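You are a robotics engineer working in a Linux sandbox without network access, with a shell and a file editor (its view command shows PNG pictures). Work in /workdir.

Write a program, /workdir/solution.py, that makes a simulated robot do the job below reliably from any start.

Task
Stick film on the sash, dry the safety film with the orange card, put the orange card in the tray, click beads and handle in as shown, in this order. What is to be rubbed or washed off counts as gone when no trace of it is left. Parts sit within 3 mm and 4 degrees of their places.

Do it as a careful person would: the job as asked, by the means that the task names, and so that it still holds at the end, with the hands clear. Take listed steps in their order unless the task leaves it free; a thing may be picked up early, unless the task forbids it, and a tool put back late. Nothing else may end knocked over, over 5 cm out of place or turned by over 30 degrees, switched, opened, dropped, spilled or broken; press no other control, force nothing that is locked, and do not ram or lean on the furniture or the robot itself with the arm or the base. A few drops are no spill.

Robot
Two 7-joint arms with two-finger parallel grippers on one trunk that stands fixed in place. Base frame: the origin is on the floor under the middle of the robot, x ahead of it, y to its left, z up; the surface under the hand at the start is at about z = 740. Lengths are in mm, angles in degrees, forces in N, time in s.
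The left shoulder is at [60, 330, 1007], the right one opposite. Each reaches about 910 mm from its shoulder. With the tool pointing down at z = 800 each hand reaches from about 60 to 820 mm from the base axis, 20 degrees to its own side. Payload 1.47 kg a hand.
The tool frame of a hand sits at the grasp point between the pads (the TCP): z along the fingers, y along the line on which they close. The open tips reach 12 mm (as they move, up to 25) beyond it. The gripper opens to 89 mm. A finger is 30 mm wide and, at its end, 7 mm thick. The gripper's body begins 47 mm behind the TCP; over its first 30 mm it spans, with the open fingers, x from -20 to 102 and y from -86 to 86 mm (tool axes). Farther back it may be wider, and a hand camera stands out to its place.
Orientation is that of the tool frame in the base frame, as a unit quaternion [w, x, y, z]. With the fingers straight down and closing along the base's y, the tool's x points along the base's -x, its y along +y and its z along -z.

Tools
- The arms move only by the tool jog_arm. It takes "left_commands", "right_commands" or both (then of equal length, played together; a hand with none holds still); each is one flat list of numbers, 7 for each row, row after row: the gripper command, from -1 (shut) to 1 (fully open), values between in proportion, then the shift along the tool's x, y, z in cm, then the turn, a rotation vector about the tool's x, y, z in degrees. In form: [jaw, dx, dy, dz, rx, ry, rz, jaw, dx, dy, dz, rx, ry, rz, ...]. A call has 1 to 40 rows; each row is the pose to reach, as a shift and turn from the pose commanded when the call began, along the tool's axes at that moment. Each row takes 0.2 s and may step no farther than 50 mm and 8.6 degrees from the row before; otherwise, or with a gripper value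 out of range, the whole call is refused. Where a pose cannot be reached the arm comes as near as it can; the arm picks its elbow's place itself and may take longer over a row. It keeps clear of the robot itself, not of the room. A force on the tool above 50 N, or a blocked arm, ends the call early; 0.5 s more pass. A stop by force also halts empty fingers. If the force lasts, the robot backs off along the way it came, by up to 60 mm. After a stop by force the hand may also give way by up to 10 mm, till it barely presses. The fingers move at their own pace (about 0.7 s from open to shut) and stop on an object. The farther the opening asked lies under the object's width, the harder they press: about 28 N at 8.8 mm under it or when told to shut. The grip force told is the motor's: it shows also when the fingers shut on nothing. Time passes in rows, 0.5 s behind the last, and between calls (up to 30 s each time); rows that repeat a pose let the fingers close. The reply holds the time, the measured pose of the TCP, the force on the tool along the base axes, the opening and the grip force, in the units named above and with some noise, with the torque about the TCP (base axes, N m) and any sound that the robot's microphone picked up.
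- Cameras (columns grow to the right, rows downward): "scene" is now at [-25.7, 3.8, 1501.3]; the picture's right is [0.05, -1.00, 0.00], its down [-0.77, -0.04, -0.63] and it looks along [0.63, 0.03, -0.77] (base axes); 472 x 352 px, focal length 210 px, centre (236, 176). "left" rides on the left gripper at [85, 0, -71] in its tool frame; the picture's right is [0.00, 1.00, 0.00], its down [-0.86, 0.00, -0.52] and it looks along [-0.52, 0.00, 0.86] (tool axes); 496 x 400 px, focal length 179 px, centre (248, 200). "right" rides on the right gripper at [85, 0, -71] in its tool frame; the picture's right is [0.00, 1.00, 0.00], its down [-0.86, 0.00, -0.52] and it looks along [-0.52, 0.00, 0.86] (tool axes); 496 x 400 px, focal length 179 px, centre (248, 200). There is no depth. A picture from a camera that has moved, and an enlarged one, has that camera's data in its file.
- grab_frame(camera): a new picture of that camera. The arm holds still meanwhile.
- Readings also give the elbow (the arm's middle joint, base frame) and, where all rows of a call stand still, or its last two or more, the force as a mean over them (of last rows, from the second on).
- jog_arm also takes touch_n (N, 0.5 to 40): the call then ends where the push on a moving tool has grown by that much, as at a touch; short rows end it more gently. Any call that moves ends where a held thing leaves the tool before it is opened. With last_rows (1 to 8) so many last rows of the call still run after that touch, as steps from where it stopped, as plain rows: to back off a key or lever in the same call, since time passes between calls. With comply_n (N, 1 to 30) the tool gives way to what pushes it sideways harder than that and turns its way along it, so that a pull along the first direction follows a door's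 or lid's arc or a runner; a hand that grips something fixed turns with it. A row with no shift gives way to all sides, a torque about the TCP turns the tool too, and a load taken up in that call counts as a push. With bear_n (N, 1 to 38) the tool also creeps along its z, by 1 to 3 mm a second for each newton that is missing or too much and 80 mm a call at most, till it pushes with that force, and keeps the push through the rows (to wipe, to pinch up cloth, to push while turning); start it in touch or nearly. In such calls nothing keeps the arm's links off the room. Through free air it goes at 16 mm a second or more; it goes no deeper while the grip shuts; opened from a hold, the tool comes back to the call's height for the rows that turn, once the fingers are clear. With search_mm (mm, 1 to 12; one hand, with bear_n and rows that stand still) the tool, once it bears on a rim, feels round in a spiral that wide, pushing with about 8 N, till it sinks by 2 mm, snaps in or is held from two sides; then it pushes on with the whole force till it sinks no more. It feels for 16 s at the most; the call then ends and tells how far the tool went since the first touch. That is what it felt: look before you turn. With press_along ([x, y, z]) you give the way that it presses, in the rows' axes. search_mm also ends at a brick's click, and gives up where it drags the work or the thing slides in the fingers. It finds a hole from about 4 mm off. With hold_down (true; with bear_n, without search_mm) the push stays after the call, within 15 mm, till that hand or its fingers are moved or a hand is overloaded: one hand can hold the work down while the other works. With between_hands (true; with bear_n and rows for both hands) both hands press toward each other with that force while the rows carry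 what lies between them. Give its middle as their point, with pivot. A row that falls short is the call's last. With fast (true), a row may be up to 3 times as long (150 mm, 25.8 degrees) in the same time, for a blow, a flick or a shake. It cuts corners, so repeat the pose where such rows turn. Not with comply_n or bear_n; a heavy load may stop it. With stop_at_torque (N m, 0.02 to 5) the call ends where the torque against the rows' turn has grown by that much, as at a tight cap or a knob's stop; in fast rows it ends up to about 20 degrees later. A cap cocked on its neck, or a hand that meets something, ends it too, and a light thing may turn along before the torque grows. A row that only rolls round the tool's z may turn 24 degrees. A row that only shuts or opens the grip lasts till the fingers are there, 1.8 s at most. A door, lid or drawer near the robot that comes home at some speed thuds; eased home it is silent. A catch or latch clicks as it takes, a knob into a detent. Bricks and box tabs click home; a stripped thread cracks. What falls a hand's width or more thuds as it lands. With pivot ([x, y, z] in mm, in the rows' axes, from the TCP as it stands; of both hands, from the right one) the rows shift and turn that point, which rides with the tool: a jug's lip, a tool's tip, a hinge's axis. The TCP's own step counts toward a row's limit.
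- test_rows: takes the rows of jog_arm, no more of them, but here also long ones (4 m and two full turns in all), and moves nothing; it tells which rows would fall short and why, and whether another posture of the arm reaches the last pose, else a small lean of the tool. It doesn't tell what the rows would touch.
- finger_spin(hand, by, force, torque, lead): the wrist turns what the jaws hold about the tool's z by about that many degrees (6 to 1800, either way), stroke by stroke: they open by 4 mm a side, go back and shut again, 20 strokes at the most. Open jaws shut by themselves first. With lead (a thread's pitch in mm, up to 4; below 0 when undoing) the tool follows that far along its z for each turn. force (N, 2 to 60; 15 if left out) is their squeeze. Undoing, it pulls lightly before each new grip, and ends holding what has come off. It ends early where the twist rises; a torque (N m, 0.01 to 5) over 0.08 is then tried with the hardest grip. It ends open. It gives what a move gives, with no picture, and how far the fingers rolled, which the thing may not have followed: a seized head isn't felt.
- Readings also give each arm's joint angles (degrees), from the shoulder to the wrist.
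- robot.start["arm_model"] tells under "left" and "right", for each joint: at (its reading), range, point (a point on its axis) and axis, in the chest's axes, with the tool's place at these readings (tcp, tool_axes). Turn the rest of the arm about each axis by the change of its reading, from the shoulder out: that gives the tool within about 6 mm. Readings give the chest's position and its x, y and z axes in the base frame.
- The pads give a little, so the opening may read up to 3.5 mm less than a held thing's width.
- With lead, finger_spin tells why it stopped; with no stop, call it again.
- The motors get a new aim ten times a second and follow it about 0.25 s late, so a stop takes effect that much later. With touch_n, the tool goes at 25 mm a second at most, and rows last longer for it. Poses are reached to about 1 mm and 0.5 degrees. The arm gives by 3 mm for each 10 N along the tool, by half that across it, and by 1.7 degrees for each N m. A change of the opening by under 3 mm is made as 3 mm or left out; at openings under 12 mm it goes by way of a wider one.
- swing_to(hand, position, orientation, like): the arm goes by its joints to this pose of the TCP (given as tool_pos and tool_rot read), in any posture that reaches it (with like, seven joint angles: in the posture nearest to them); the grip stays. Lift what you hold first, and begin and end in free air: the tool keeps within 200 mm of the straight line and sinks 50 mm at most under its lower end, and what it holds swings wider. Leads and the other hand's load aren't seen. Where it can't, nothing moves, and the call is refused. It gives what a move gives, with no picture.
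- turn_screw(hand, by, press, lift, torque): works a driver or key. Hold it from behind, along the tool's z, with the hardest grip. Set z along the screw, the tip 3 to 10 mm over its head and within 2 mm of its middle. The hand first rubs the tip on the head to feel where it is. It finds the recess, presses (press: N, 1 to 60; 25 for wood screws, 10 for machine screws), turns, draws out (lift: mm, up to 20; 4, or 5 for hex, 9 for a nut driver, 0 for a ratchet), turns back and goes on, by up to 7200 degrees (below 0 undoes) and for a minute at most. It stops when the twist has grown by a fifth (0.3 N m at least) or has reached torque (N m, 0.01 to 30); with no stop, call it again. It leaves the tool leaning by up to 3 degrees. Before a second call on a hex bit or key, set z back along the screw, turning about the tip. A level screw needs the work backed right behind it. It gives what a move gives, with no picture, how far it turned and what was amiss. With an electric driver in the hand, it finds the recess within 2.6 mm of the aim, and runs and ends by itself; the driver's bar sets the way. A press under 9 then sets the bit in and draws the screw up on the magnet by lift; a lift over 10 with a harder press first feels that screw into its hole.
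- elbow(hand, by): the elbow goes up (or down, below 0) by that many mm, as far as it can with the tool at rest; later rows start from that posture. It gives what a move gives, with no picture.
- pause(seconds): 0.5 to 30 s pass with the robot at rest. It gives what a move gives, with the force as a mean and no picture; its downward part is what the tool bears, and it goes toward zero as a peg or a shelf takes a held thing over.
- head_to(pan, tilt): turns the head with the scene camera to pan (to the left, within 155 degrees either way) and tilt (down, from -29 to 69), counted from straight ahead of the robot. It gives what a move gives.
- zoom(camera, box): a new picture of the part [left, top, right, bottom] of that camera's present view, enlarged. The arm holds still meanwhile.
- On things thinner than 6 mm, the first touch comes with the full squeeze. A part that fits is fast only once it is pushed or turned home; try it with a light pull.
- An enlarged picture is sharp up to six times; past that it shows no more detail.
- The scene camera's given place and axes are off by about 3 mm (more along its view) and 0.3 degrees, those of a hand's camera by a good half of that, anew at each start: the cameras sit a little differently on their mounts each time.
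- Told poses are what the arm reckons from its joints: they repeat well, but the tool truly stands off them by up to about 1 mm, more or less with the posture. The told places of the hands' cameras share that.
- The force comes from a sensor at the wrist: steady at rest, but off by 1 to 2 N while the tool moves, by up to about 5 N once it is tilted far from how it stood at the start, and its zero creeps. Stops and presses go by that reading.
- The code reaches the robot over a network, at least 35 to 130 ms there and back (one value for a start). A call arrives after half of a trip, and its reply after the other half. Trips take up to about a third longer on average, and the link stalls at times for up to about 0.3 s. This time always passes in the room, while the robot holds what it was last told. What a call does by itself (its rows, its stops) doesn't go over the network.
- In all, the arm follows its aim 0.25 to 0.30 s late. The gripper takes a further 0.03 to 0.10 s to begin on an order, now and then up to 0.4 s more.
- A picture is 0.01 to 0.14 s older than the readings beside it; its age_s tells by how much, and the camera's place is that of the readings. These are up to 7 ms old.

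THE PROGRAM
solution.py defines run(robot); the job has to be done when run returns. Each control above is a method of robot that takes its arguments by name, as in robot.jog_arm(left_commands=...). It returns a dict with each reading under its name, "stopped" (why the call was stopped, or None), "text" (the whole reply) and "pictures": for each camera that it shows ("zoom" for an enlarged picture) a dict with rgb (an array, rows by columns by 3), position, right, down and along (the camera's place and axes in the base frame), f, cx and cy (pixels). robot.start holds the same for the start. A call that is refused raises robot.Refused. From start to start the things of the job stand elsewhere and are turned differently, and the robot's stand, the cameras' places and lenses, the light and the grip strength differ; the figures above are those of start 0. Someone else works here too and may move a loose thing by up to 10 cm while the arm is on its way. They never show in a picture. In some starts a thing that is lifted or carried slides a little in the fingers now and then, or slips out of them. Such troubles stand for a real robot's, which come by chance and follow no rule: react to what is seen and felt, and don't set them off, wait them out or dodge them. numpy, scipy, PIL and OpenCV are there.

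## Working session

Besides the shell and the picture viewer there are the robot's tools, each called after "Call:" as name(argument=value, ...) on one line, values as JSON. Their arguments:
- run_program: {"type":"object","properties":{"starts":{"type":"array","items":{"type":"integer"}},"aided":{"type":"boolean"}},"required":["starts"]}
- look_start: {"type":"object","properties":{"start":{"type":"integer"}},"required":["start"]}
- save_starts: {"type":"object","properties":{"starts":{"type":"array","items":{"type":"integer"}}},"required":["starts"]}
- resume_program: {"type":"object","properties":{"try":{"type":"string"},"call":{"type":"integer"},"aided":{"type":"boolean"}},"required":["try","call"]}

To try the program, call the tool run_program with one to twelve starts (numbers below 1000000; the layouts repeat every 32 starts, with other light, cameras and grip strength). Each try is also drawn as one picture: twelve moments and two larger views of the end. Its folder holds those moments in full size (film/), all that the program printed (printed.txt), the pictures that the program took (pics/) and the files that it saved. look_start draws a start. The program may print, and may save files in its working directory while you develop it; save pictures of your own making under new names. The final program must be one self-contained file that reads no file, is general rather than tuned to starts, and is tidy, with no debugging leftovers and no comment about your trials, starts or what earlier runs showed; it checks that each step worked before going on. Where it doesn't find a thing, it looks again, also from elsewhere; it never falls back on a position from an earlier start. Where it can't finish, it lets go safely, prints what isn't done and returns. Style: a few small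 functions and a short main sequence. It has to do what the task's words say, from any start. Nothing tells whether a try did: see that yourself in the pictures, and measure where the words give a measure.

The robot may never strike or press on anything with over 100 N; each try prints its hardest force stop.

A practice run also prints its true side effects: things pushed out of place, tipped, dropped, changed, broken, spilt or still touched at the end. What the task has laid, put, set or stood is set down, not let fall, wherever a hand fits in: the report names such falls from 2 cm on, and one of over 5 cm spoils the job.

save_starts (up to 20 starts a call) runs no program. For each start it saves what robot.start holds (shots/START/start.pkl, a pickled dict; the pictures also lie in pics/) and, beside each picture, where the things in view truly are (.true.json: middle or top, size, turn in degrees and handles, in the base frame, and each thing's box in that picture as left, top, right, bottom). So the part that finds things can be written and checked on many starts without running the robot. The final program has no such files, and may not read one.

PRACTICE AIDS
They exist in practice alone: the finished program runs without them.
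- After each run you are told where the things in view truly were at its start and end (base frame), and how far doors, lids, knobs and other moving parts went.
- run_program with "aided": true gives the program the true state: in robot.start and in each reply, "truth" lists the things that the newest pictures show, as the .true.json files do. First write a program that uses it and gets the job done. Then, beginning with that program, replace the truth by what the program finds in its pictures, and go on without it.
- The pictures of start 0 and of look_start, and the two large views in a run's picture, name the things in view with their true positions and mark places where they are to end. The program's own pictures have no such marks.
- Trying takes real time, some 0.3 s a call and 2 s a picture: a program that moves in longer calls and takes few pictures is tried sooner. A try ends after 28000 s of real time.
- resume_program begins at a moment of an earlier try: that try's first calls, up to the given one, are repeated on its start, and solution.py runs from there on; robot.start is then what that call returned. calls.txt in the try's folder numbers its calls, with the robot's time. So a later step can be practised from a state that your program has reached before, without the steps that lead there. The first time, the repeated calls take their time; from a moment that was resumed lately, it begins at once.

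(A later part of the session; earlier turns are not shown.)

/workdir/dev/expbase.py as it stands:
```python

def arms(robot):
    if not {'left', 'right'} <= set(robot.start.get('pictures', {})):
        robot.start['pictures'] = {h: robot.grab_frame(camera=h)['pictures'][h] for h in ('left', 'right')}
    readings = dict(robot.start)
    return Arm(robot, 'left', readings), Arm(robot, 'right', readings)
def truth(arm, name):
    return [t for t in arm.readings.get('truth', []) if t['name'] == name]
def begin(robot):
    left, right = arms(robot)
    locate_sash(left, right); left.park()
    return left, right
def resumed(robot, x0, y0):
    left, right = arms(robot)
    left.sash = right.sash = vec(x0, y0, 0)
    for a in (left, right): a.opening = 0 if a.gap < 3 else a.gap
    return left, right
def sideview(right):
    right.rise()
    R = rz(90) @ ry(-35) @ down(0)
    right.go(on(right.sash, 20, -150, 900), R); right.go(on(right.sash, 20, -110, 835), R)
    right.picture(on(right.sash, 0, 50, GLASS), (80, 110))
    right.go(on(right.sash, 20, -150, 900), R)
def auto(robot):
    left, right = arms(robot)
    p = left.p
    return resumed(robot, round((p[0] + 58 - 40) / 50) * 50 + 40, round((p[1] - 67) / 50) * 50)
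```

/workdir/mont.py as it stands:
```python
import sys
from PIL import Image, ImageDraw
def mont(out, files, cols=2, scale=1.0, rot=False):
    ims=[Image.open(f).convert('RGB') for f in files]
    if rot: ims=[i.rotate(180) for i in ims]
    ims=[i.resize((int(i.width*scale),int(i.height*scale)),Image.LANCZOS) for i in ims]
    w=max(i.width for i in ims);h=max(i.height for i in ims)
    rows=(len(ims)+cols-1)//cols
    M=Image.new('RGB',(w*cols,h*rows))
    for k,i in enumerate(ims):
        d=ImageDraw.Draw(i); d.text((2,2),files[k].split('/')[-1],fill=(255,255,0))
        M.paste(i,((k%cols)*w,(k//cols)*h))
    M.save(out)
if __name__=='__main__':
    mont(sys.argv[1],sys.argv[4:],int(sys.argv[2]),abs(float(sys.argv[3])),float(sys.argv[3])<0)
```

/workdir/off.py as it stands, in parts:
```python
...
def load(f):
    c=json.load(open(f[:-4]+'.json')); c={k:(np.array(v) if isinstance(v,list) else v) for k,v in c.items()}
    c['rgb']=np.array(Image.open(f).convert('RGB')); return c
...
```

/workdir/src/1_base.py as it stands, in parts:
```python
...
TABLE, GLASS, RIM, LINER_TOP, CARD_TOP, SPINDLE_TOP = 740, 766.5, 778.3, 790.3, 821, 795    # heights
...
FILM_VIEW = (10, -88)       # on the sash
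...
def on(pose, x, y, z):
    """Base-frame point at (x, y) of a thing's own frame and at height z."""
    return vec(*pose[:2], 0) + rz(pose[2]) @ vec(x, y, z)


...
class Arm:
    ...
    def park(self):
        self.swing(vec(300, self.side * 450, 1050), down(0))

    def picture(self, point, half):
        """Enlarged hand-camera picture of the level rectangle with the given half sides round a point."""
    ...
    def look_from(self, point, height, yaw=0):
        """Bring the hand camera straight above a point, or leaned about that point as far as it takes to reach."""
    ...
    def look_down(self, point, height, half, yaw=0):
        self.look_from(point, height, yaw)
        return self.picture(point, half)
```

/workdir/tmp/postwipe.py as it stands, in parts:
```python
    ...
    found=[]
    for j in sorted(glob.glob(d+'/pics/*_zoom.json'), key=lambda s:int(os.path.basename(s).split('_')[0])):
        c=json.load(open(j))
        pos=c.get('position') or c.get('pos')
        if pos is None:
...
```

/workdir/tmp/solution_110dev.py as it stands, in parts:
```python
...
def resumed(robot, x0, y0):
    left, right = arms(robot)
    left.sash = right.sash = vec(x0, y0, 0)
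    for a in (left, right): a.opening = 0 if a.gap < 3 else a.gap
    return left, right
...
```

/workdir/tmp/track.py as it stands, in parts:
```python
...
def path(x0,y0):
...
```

View /workdir/tmp/marks127.png

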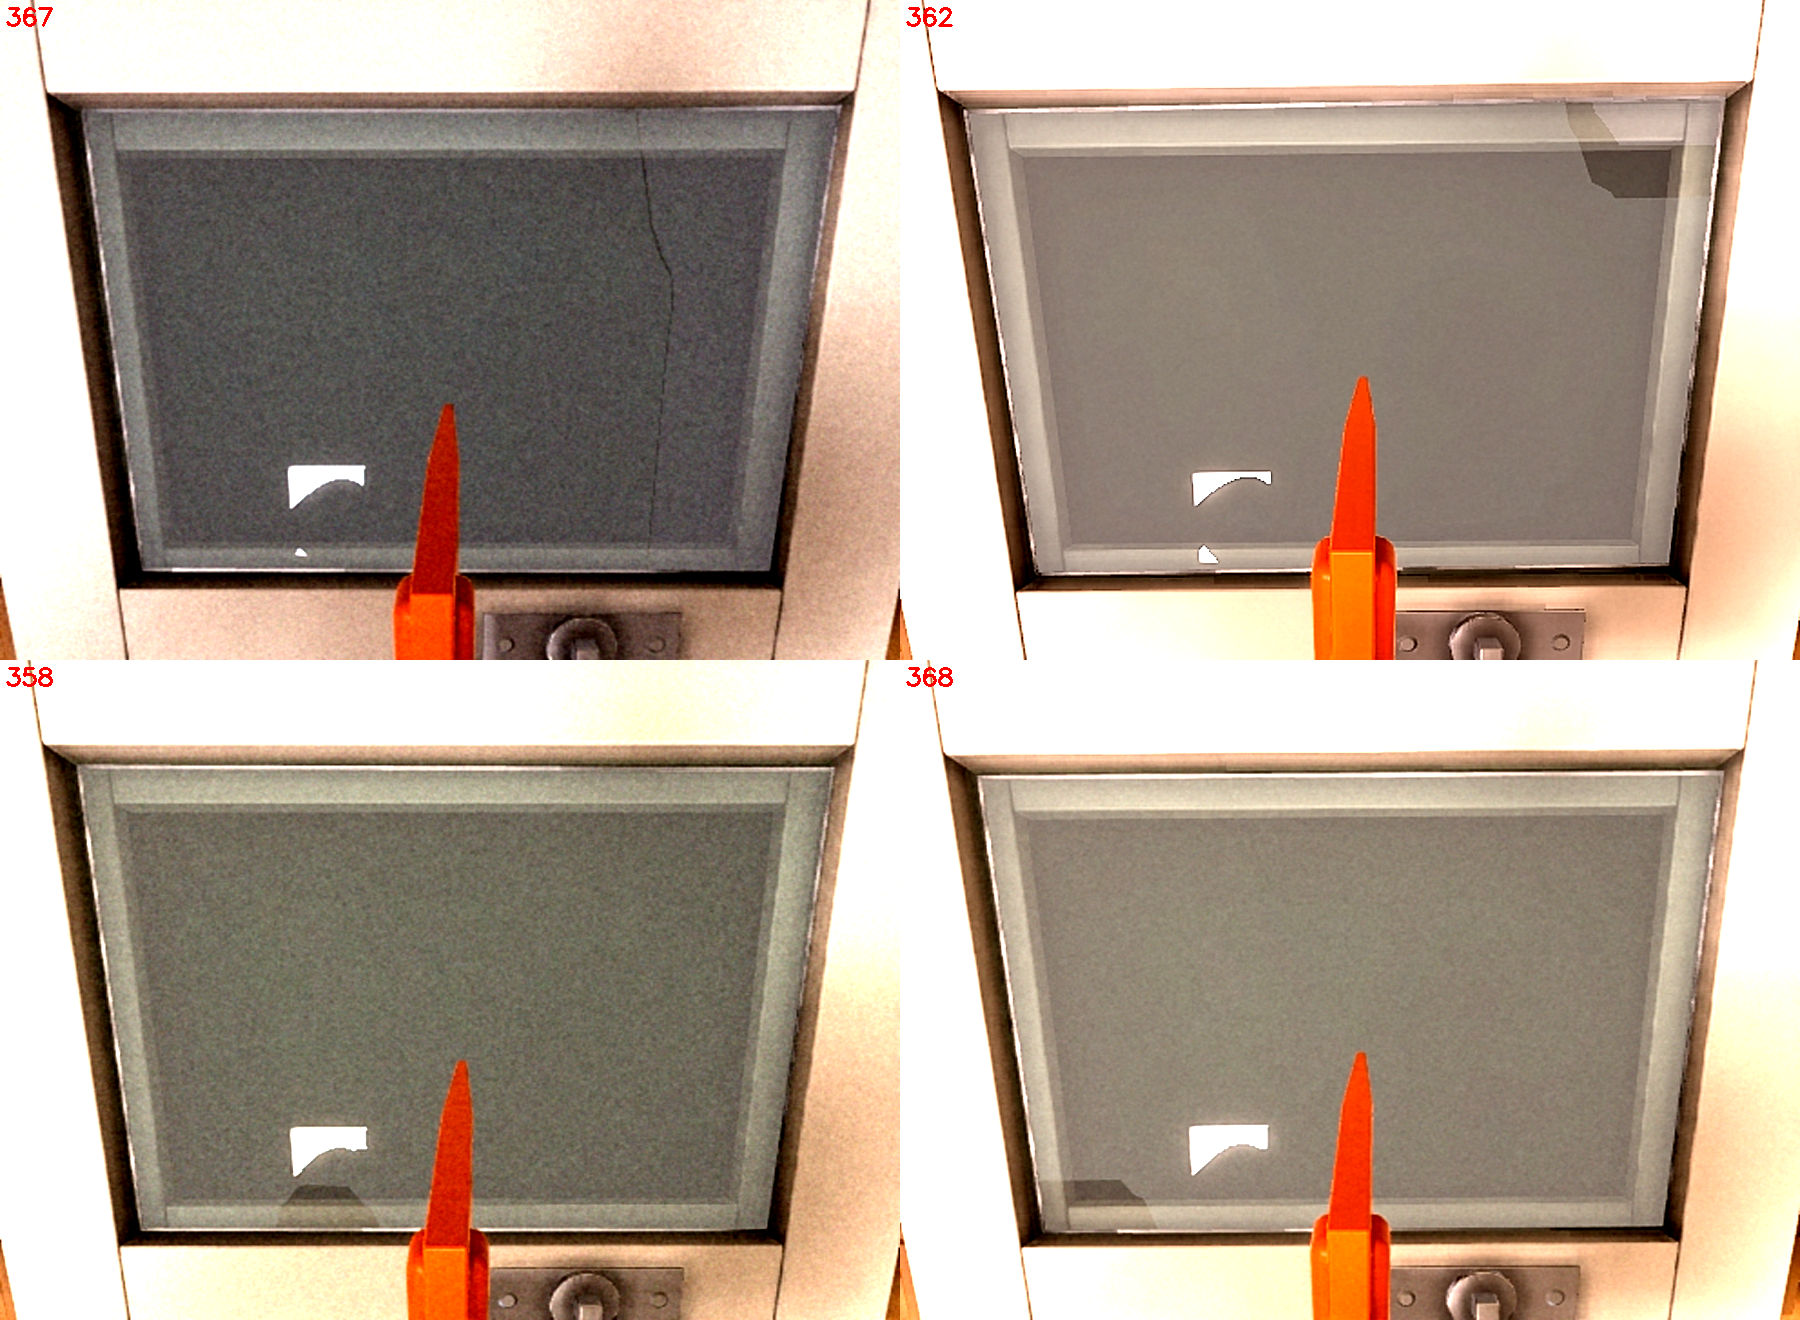

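```bash
cd /workdir && cat > tmp/seq.py <<'EOF'
import glob, json, os, sys
import numpy as np, cv2
rows=[]
for s in sys.argv[2:]:
    d=f'runs/127_start{s}'
    js=sorted(glob.glob(d+'/pics/*_zoom.json'), key=lambda s:int(os.path.basename(s).split('_')[0]))
    cs=[(j,json.load(open(j))) for j in js]
    post=[(j,c) for j,c in cs if abs(c['position'][2]-1026.5)<4 and abs(c['position'][1]+50)<130][-1]
    sx,sy=post[1]['position'][:2]
    pre=[(j,c) for j,c in cs if abs(c['position'][2]-1016.5)<12 and abs(c['position'][1]-(sy-88))<20 and abs(c['position'][0]-sx)<45 and j<post[0]]
    pre=sorted(pre,key=lambda t:int(os.path.basename(t[0]).split('_')[0]))
    later=[(j,c) for j,c in cs if abs(c['position'][2]-1158)<10 and abs(c['position'][1]-sy)<25 and abs(c['position'][0]-sx)<60]
    sel=pre[-1:]+[post]+later[:1]+later[-1:]
    print(s,[os.path.basename(j) for j,_ in sel])
    t=[]
    for j,c in sel:
        im=cv2.imread(j[:-5]+'.png')
        x,y=np.meshgrid(np.arange(sx+90,sx-90,-.45),np.arange(sy+110,sy-110,-.45),indexing='ij')
        P=np.stack([x,y,np.full(x.shape,766.5)],-1)-c['position']
        k=c['f']/(P@np.array(c['along']))
        u=(c['cx']+k*(P@np.array(c['right']))-.5).astype('f4'); v=(c['cy']+k*(P@np.array(c['down']))-.5).astype('f4')
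        o=cv2.remap(im,u,v,cv2.INTER_CUBIC)[:400,:488]
        m=np.median(o[150:250,200:300])
        o=np.clip((o.astype(float)-m)*2.5+110,0,255).astype(np.uint8)
        cv2.putText(o,s+' '+os.path.basename(j)[:3],(5,22),0,.7,(0,0,255),2)
        t.append(o)
    while len(t)<4: t.append(np.zeros_like(t[0]))
    rows.append(np.hstack(t))
cv2.imwrite(sys.argv[1],np.vstack(rows))
EOF
python3 tmp/seq.py tmp/seq127.png 367 362 358 368; python3 -c "
import json;print(json.load(open('/workdir/runs/127_start367/pics/154_zoom.json')))"
```

```text
367 ['121_zoom.json', '154_zoom.json', '186_zoom.json', '448_zoom.json']
362 ['121_zoom.json', '155_zoom.json', '187_zoom.json', '433_zoom.json']
358 ['122_zoom.json', '156_zoom.json', '188_zoom.json', '452_zoom.json']
368 ['122_zoom.json', '156_zoom.json', '188_zoom.json', '460_zoom.json']
{'position': [641.4, -149.4, 1026.0], 'right': [-0.0001, -1.0, -0.0046], 'down': [-0.9439, -0.0015, 0.3303], 'along': [-0.3303, 0.0044, -0.9439], 'f': 470.3, 'cx': 246.7, 'cy': 383.7, 'age_s': 0.107}
```

View /workdir/tmp/seq127.png

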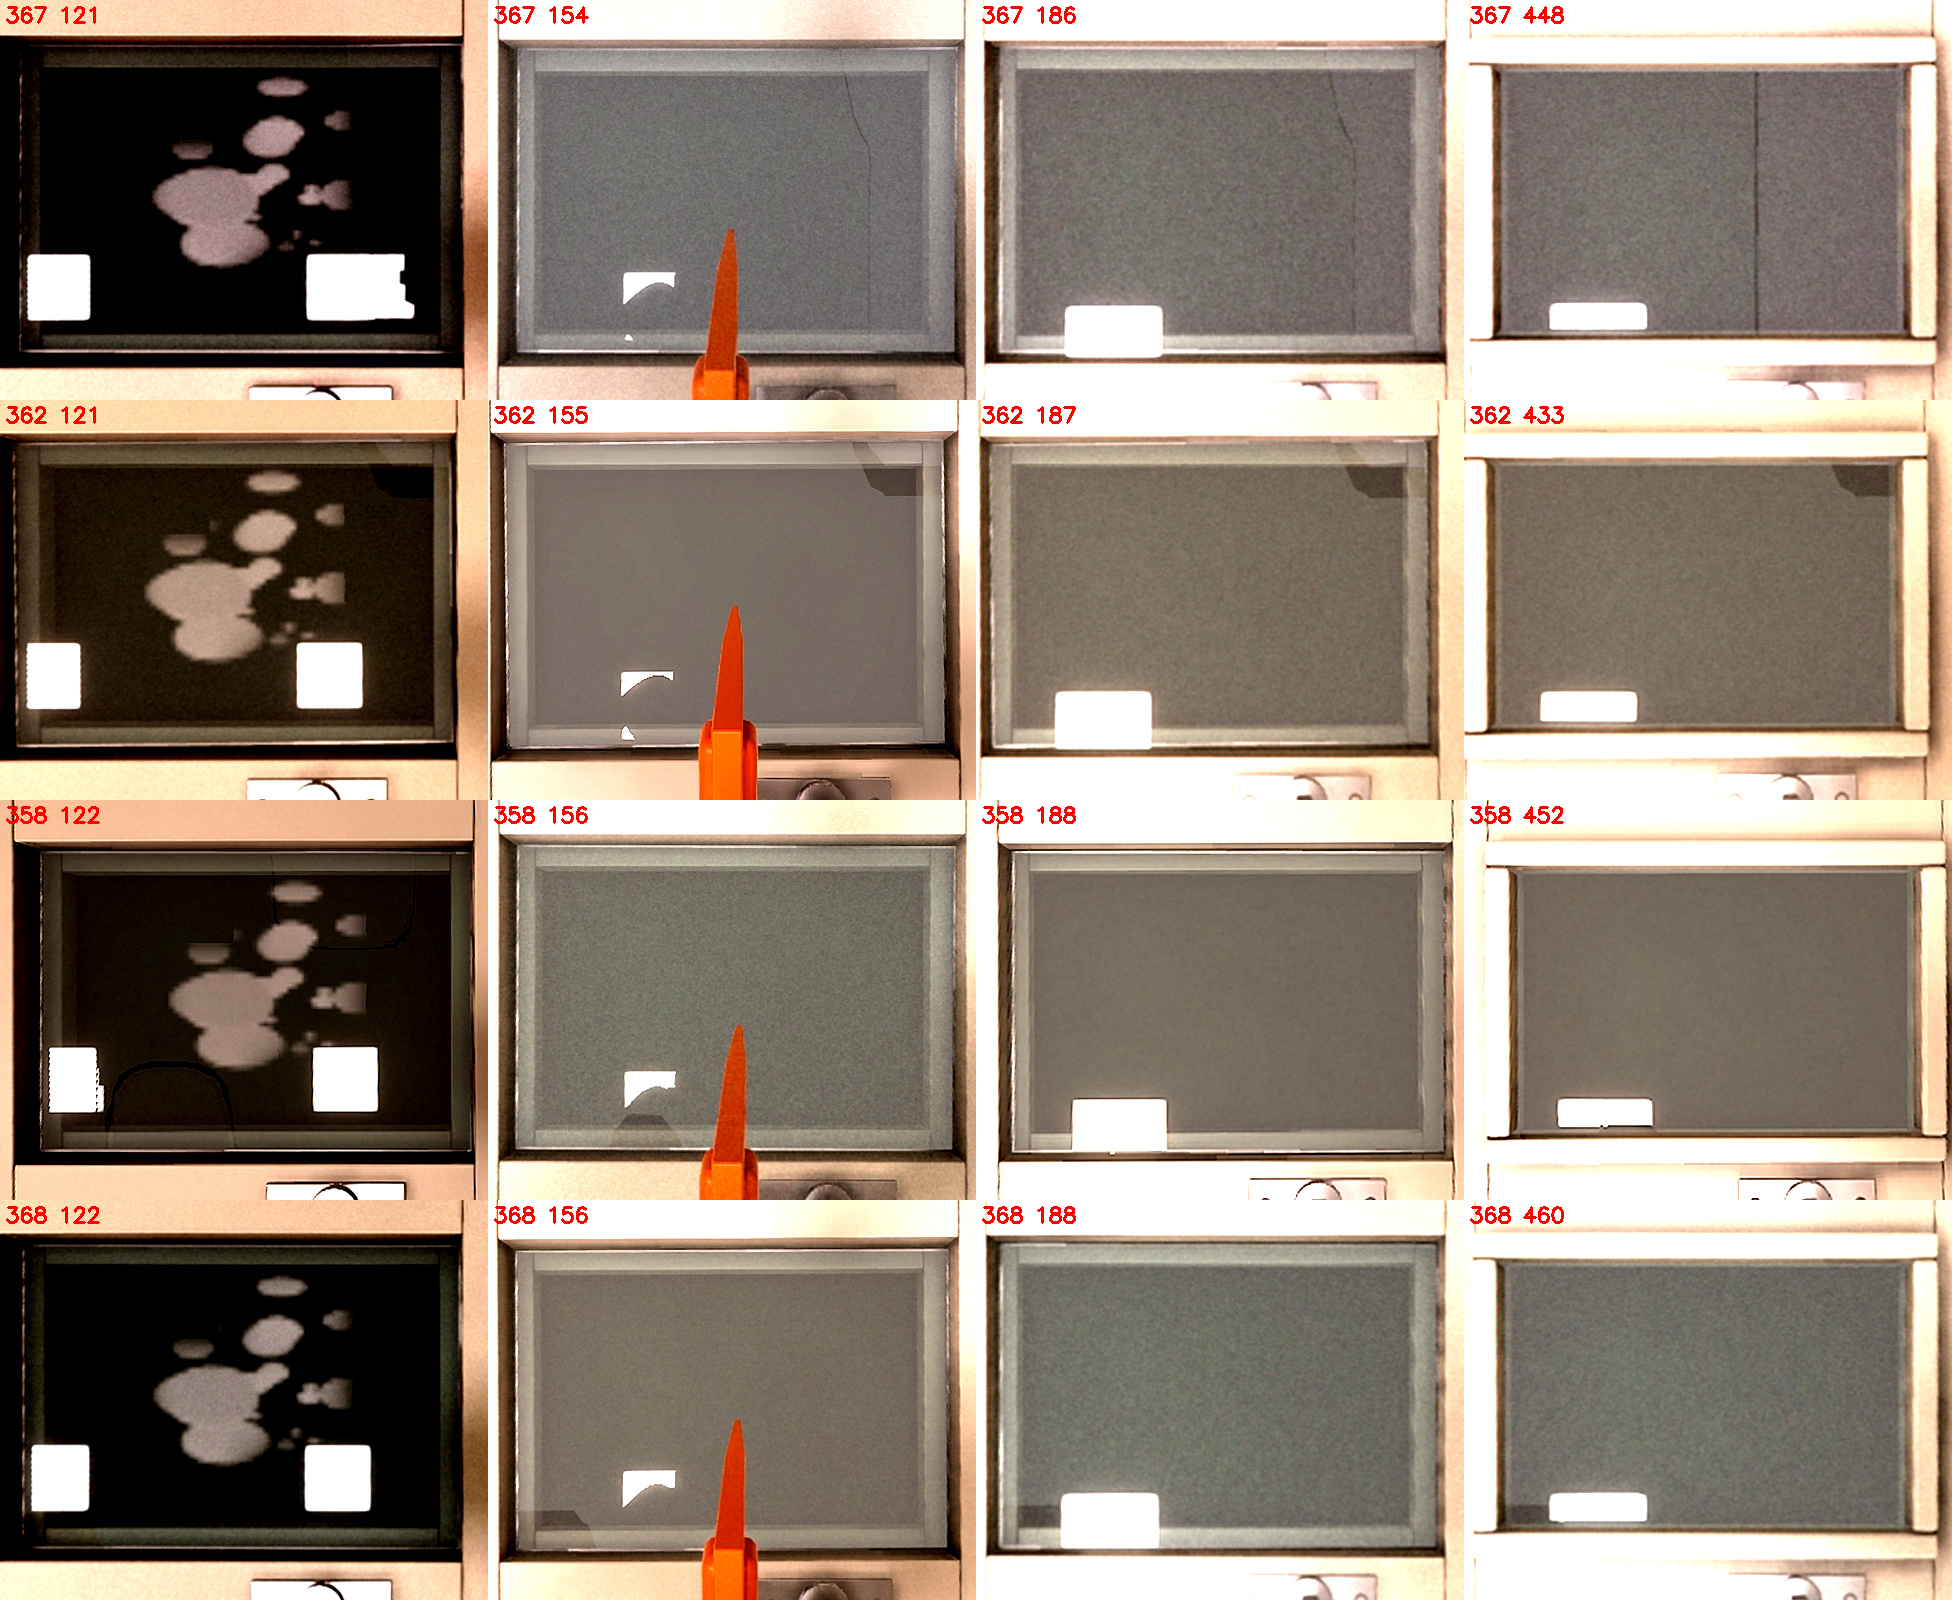

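```bash
cd /workdir && ls; ls src tmp | head -120; cat exp.sh; cat build.sh; tail -3 runs/127_start367/calls.txt; sed -n 40,130p runs/127_start367/calls.txt | tr '\n' ';'
```

```text
__pycache__
build.sh
cl.sh
dev
ds.py
ed.py
exp.sh
fl.sh
fs.py
fz.py
last.sh
lg.sh
mk.sh
mont.py
off.py
ofp.py
pa.py
pics
pics.py
prof.py
pz.py
rs.sh
runs
shots
slips.py
solution.py
src
start0
t1.py
t2.py
tmp
tz.sh
viz.py
wetv.py
src:
1_base.py
2_vis.py
3_film.py
4_beads.py
5_main.py

tmp:
G.pkl
a.png
a.py
b.png
c.py
cv.py
e_film.py
e_fold.py
e_hold.py
e_lift.py
e_mid.py
e_n.py
e_rel.py
e_rest.py
ev.py
fe.py
fp.py
gt.py
k.py
lay.py
m.png
m1.png
m2.png
marks127.png
off28.py
post.py
postwipe.py
postwipe127.png
prof.py
seq.py
seq127.png
solution_087.py
solution_110dev.py
solution_114.py
solution_127.py
src_ctx3
src_ctx4
src_ctx5
src_ctx6
src_ctx9
t_cal.py
t_hov.py
t_laid.py
t_vis.py
track.py
track2.py
wet.py
#!/bin/bash
cd /workdir; cat src/*.py dev/expbase.py - dev/hook.py > solution.py; python3 -m py_compile solution.py
#!/bin/bash
# build.sh            -> final program;   build.sh "film card beads" -> development build with log
cd /workdir
cat src/*.py > solution.py
if [ -n "$1" ]; then echo "STAGES='$1'" >> solution.py; cat dev/expbase.py >> solution.py; echo >> solution.py; cat dev/hook.py >> solution.py; fi
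python3 -m pyflakes solution.py 2>/dev/null || python3 -m py_compile solution.py
422 645.4 s jog_arm
423 646.6 s jog_arm
424 649.4 s swing_to
40 72.2 s jog_arm;41 73.2 s jog_arm;42 74.5 s jog_arm;43 76.4 s swing_to;44 77.2 s jog_arm;45 77.3 s zoom;46 78.1 s jog_arm;47 79.5 s jog_arm;48 82.0 s jog_arm;49 84.9 s jog_arm;50 86.7 s jog_arm;51 88.2 s jog_arm;52 89.8 s jog_arm;53 90.6 s jog_arm;54 91.6 s jog_arm;55 94.2 s jog_arm;56 96.0 s jog_arm;57 97.6 s jog_arm;58 98.5 s jog_arm;59 100.1 s jog_arm;60 101.0 s jog_arm;61 103.5 s jog_arm;62 105.3 s jog_arm;63 107.5 s jog_arm;64 108.5 s jog_arm;65 111.1 s jog_arm;66 112.0 s jog_arm;67 114.0 s jog_arm;68 116.5 s jog_arm;69 120.0 s swing_to;70 121.0 s jog_arm;71 122.5 s jog_arm;72 124.1 s jog_arm;73 125.5 s jog_arm;74 128.1 s jog_arm;75 129.9 s jog_arm;76 131.5 s jog_arm;77 133.1 s jog_arm;78 133.9 s jog_arm;79 134.9 s jog_arm;80 137.6 s jog_arm;81 139.4 s jog_arm;82 140.3 s jog_arm;83 141.1 s jog_arm;84 141.8 s jog_arm;85 143.2 s jog_arm;86 145.9 s jog_arm;87 147.7 s jog_arm;88 148.6 s jog_arm;89 149.4 s jog_arm;90 150.2 s jog_arm;91 151.7 s jog_arm;92 154.4 s jog_arm;93 156.2 s jog_arm;94 157.1 s jog_arm;95 158.3 s jog_arm;96 159.6 s swing_to;97 160.4 s jog_arm;98 160.5 s zoom;99 163.1 s swing_to;100 164.8 s swing_to;101 165.5 s jog_arm;102 165.6 s zoom;103 167.0 s swing_to;104 168.6 s jog_arm;105 168.6 s zoom;106 169.6 s jog_arm;107 171.9 s swing_to;108 173.1 s jog_arm;109 175.5 s jog_arm;110 176.7 s jog_arm;111 178.9 s jog_arm;112 181.8 s swing_to;113 183.1 s jog_arm;114 186.1 s jog_arm;115 191.1 s jog_arm;116 192.6 s jog_arm;117 194.2 s jog_arm;118 196.6 s jog_arm;119 199.7 s jog_arm;120 204.6 s jog_arm;121 206.2 s jog_arm;122 207.0 s jog_arm;123 207.8 s jog_arm;124 208.9 s jog_arm;125 211.7 s swing_to;126 212.5 s jog_arm;127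 212.5 s zoom;128 215.1 s swing_to;129 217.1 s jog_arm;130 217.1 s zoom;
```

View /workdir/runs/127_start367/film.png

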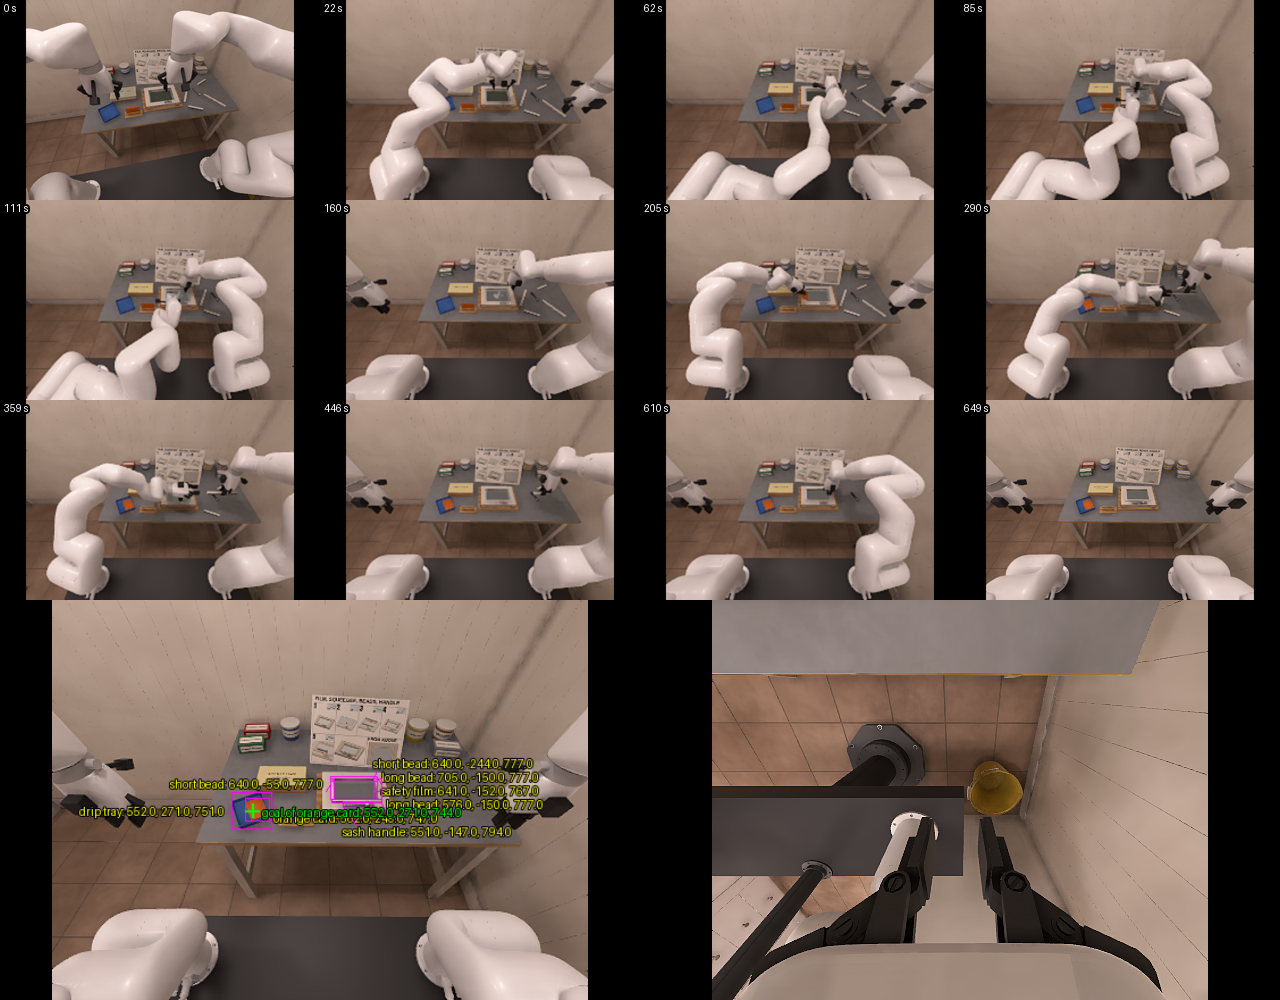

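```bash
cd /workdir && cat dev/expbase.py; echo ------; cat dev/hook.py; echo -----; ls dev; cat tmp/e_n.py | head -40
```

```text
def arms(robot):
    if not {'left', 'right'} <= set(robot.start.get('pictures', {})):
        robot.start['pictures'] = {h: robot.grab_frame(camera=h)['pictures'][h] for h in ('left', 'right')}
    readings = dict(robot.start)
    return Arm(robot, 'left', readings), Arm(robot, 'right', readings)
def truth(arm, name):
    return [t for t in arm.readings.get('truth', []) if t['name'] == name]
def begin(robot):
    left, right = arms(robot)
    locate_sash(left, right); left.park()
    return left, right
def resumed(robot, x0, y0):
    left, right = arms(robot)
    left.sash = right.sash = vec(x0, y0, 0)
    for a in (left, right): a.opening = 0 if a.gap < 3 else a.gap
    return left, right
def sideview(right):
    right.rise()
    R = rz(90) @ ry(-35) @ down(0)
    right.go(on(right.sash, 20, -150, 900), R); right.go(on(right.sash, 20, -110, 835), R)
    right.picture(on(right.sash, 0, 50, GLASS), (80, 110))
    right.go(on(right.sash, 20, -150, 900), R)
def auto(robot):
    left, right = arms(robot)
    p = left.p
    return resumed(robot, round((p[0] + 58 - 40) / 50) * 50 + 40, round((p[1] - 67) / 50) * 50)
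------

import sys, time
LOG = open('log.txt', 'w')
def log(*a): print(*a, file=LOG, flush=True)
_call = Arm.call
LAST = set()
def call(self, tool, **kw):
    who = [f.name for f in __import__('traceback').extract_stack()[-6:-1] if f.name not in ('run', 'call', 'jog', 'attempt', '<module>', '_run_code', '_run_module_as_main', 'go_', 'w_', '<lambda>')]
    call.n += 1
    r = _call(self, tool, **kw)
    o = {k[0]: v for k, v in kw.items() if k in ('touch_n', 'bear_n', 'search_mm')}
    stop = (r['stopped'] or '')
    stop = 'TOUCH' if 'as much as was asked' in stop else stop[:200]
    log(call.n, 't%.0f' % self.readings['time_s'], self.hand[0], '/'.join(who), o or '', self.p.round(1), 'F', self.reading('contact_force').round().astype(int), 'gap', self.gap, 'q', self.reading('joint angles').round().astype(int), r.get('heard') or '', stop)
    for t in r.get('truth', []):
        if t['name'] in ('safety film', 'orange card', 'long bead', 'short bead', 'sash handle', 'tray'):
            key = (t['name'], tuple(t.get('centre', t.get('top'))), t['yaw'], t.get('tilt'), tuple(t.get('foot_top_z', ())))
            if key not in LAST:
                LAST.add(key); log('      T', *key, 'rel', (self.R.T @ (vec(*key[1]) - self.p)).round())
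    return r
call.n = 0
Arm.call = call
_match = match
def match(picture, shape, *a):
    r = _match(picture, shape, *a); log('      match %.2f' % r[0], r[1].round(1), shape.z); return r
_refine = refine
def refine(*a, **k):
    r = _refine(*a, **k); log('      refine', r[0].round(2), round(r[1], 4), round(r[2], 2)); return r
np.set_printoptions(suppress=True, linewidth=200)
_run = run
def run(robot):
    try: _run(robot)
    except Failed as e: print('GAVE UP', e)
def _wrap(n):
    g = globals(); f = g[n]
    def w_(*a, **k):
        r = f(*a, **k); log('      ' + n.upper(), None if r is None else np.round(r, 2)); return r
    g[n] = w_
for n in ('brightness', 'film_offset', 'wet_area', 'fallen_part', 'descend'): _wrap(n)
_Finit = Failed.__init__
def _fi(self, *a): _Finit(self, *a); log('      FAILED', *a)
Failed.__init__ = _fi

_go = Arm.go
def go_(self, p, R=None, step=35):
    R = self.R if R is None else R
    _go(self, p, R, step)
    e, a = np.linalg.norm(self.p - p), np.degrees(np.linalg.norm(cv2.Rodrigues(R.T @ self.R)[0]))
    if e > 4 or a > 2.5: log('      SHORT %.1f mm %.1f deg' % (e, a))
Arm.go = go_
-----
G.py
ch.py
expbase.py
hook.py
kin.py
lib.py
vis.py
def run(robot):
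    left, right = auto(robot)
    right.opening = 0
    left.jog(left.p + NUDGE, left.R, 4)
    left.grip(12); left.go(left.p - 50 * left.R[:, 2], step=5)
    left.rise(940)
    left.go(left.p + (0, max(0, right.sash[1] + 250 - left.p[1]), 0))
    right.look_from(on(right.sash, *FILM_VIEW, GLASS), 250)
    film_offset(right)
```

```bash
cd /workdir && ./exp.sh <<'EOF'
def run(robot):
    left, right = resumed(robot, 640, -150)
    right.look_down(on(right.sash, 0, 0, GLASS), 260, (100, 135))
    for t in right.readings.get('truth', []):
        if t['name'] in ('safety film', 'long bead', 'short bead', 'sash handle') or 'sash' in t['name']:
            print(t)
    right.look_from(on(right.sash, *FILM_VIEW, GLASS), 250)
    right.picture(on(right.sash, 15, -10, GLASS), (95, 130))
    right.park()
EOF
```

```text
(no output)
```

Call:
resume_program(try="127_start367", call=424, aided=true)

```text
start 367: the program ran to its end; ended at 658 s after 9 calls; force stops 0; side effects: none; picture: runs/128_start367/film.png
truly, at the start (base frame, mm): safety film middle [694.0, 160.0, 790.0], turned -90.0 degrees; orange card middle [513.0, 85.0, 785.0], turned -90.0 degrees; tray top [552.0, 271.0, 744.0], turned -64.0 degrees; long bead middle [533.0, -589.0, 745.0], turned -143.0 degrees; short bead middle [481.0, -401.0, 745.0], turned 155.0 degrees; long bead middle [641.0, -377.0, 745.0], turned 154.0 degrees; short bead middle [768.0, -577.0, 745.0], turned -152.0 degrees; sash handle middle [654.0, -474.0, 749.0], turned -160.0 degrees; drip tray middle [552.0, 271.0, 751.0], turned -64.0 degrees
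truly, at the end (base frame, mm): safety film middle [641.0, -152.0, 767.0], turned -90.0 degrees; orange card middle [562.0, 249.0, 747.0], turned -154.0 degrees; tray top [552.0, 271.0, 744.0], turned -64.0 degrees; long bead middle [705.0, -150.0, 777.0], turned 90.0 degrees; short bead middle [640.0, -55.0, 777.0], turned 90.0 degrees; long bead middle [576.0, -150.0, 777.0], turned 90.0 degrees; short bead middle [640.0, -244.0, 777.0], turned -90.0 degrees; sash handle middle [551.0, -147.0, 794.0], turned -89.0 degrees; drip tray middle [552.0, 271.0, 751.0], turned -64.0 degrees
{'name': 'safety film', 'centre': [641.0, -152.0, 767.0], 'size': [196.0, 136.0, 0.0], 'yaw': -90.0, 'tilt': 0, 'foot_top_z': [766.0, 768.0]}
{'name': 'long bead', 'centre': [705.0, -150.0, 777.0], 'size': [199.0, 11.0, 20.0], 'yaw': 90.0, 'tilt': 0, 'foot_top_z': [767.0, 788.0]}
{'name': 'short bead', 'centre': [640.0, -55.0, 777.0], 'size': [11.0, 116.0, 20.0], 'yaw': 90.0, 'tilt': 0, 'foot_top_z': [767.0, 787.0]}
{'name': 'long bead', 'centre': [576.0, -150.0, 777.0], 'size': [199.0, 11.0, 20.0], 'yaw': 90.0, 'tilt': 0, 'foot_top_z': [767.0, 788.0]}
{'name': 'short bead', 'centre': [640.0, -244.0, 777.0], 'size': [11.0, 116.0, 20.0], 'yaw': -90.0, 'tilt': 0, 'foot_top_z': [767.0, 787.0]}
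{'name': 'sash handle', 'centre': [551.0, -147.0, 794.0], 'size': [106.0, 21.0, 18.0], 'yaw': -89.0, 'tilt': 0, 'foot_top_z': [785.0, 803.0]}
{'name': 'small sash', 'centre': [640.0, -150.0, 773.0], 'size': [270.0, 210.0, 45.0], 'yaw': -90.0, 'tilt': 0, 'foot_top_z': [750.0, 795.0]}
{'name': 'sash leaflet', 'centre': [918.0, -173.0, 873.0], 'size': [420.0, 193.0, 265.0], 'yaw': -96.0, 'tilt': 0, 'foot_top_z': [740.0, 1005.0]}
```

```bash
cd /workdir && ./build.sh; cmp solution.py tmp/solution_127.py && cmp solution.py runs/127_start367/solution.py && echo "final restored"; ls runs/128_start367/pics | grep zoom.png; python3 mont.py tmp/m.png 2 1.8 $(ls runs/128_start367/pics/*zoom.png | sort -V | tail -2)
```

```text
final restored
478_zoom.png
481_zoom.png
```

View /workdir/tmp/m.png

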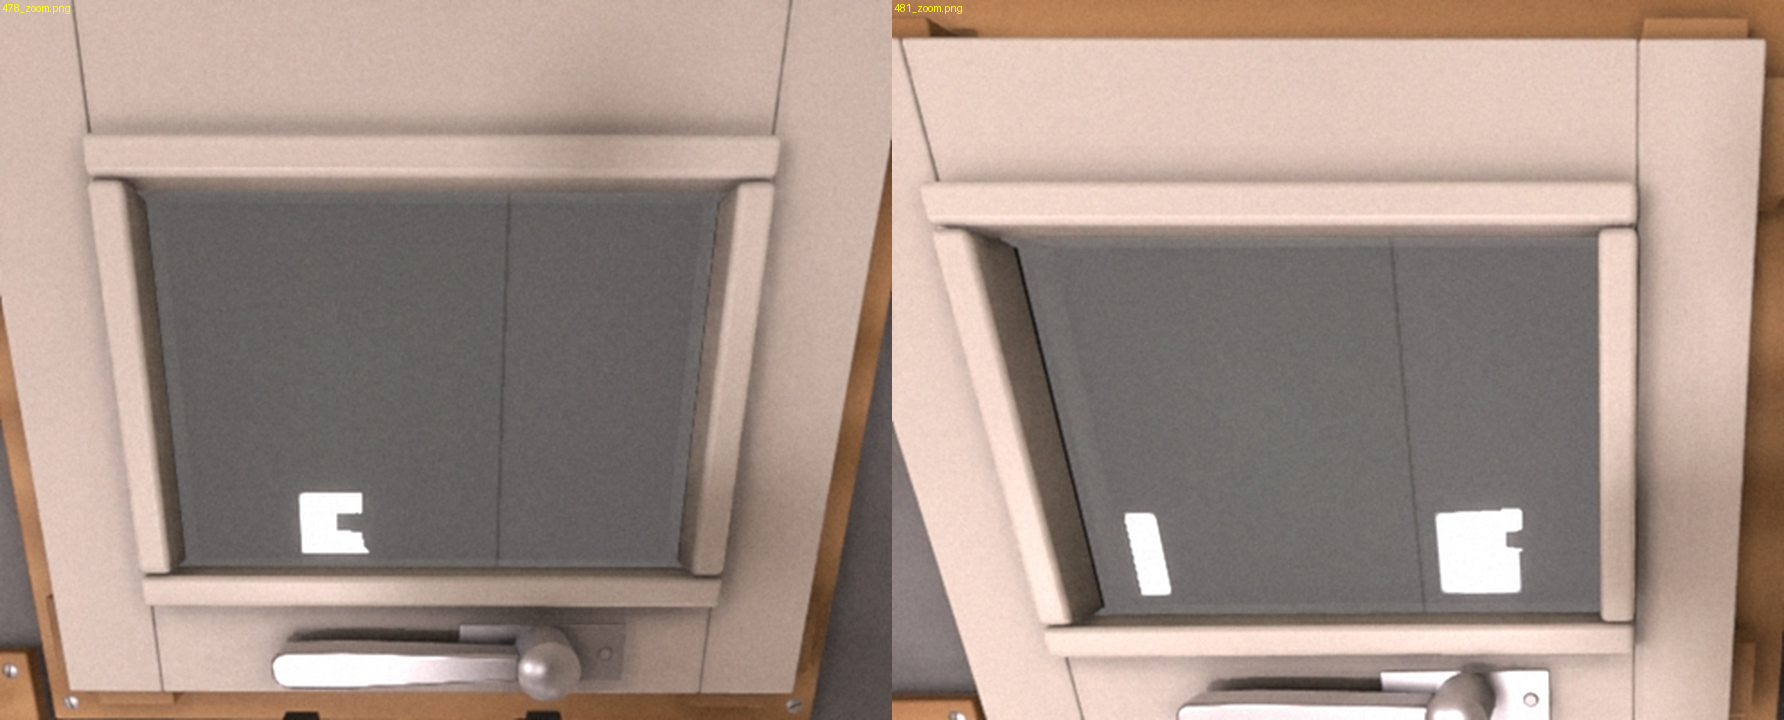

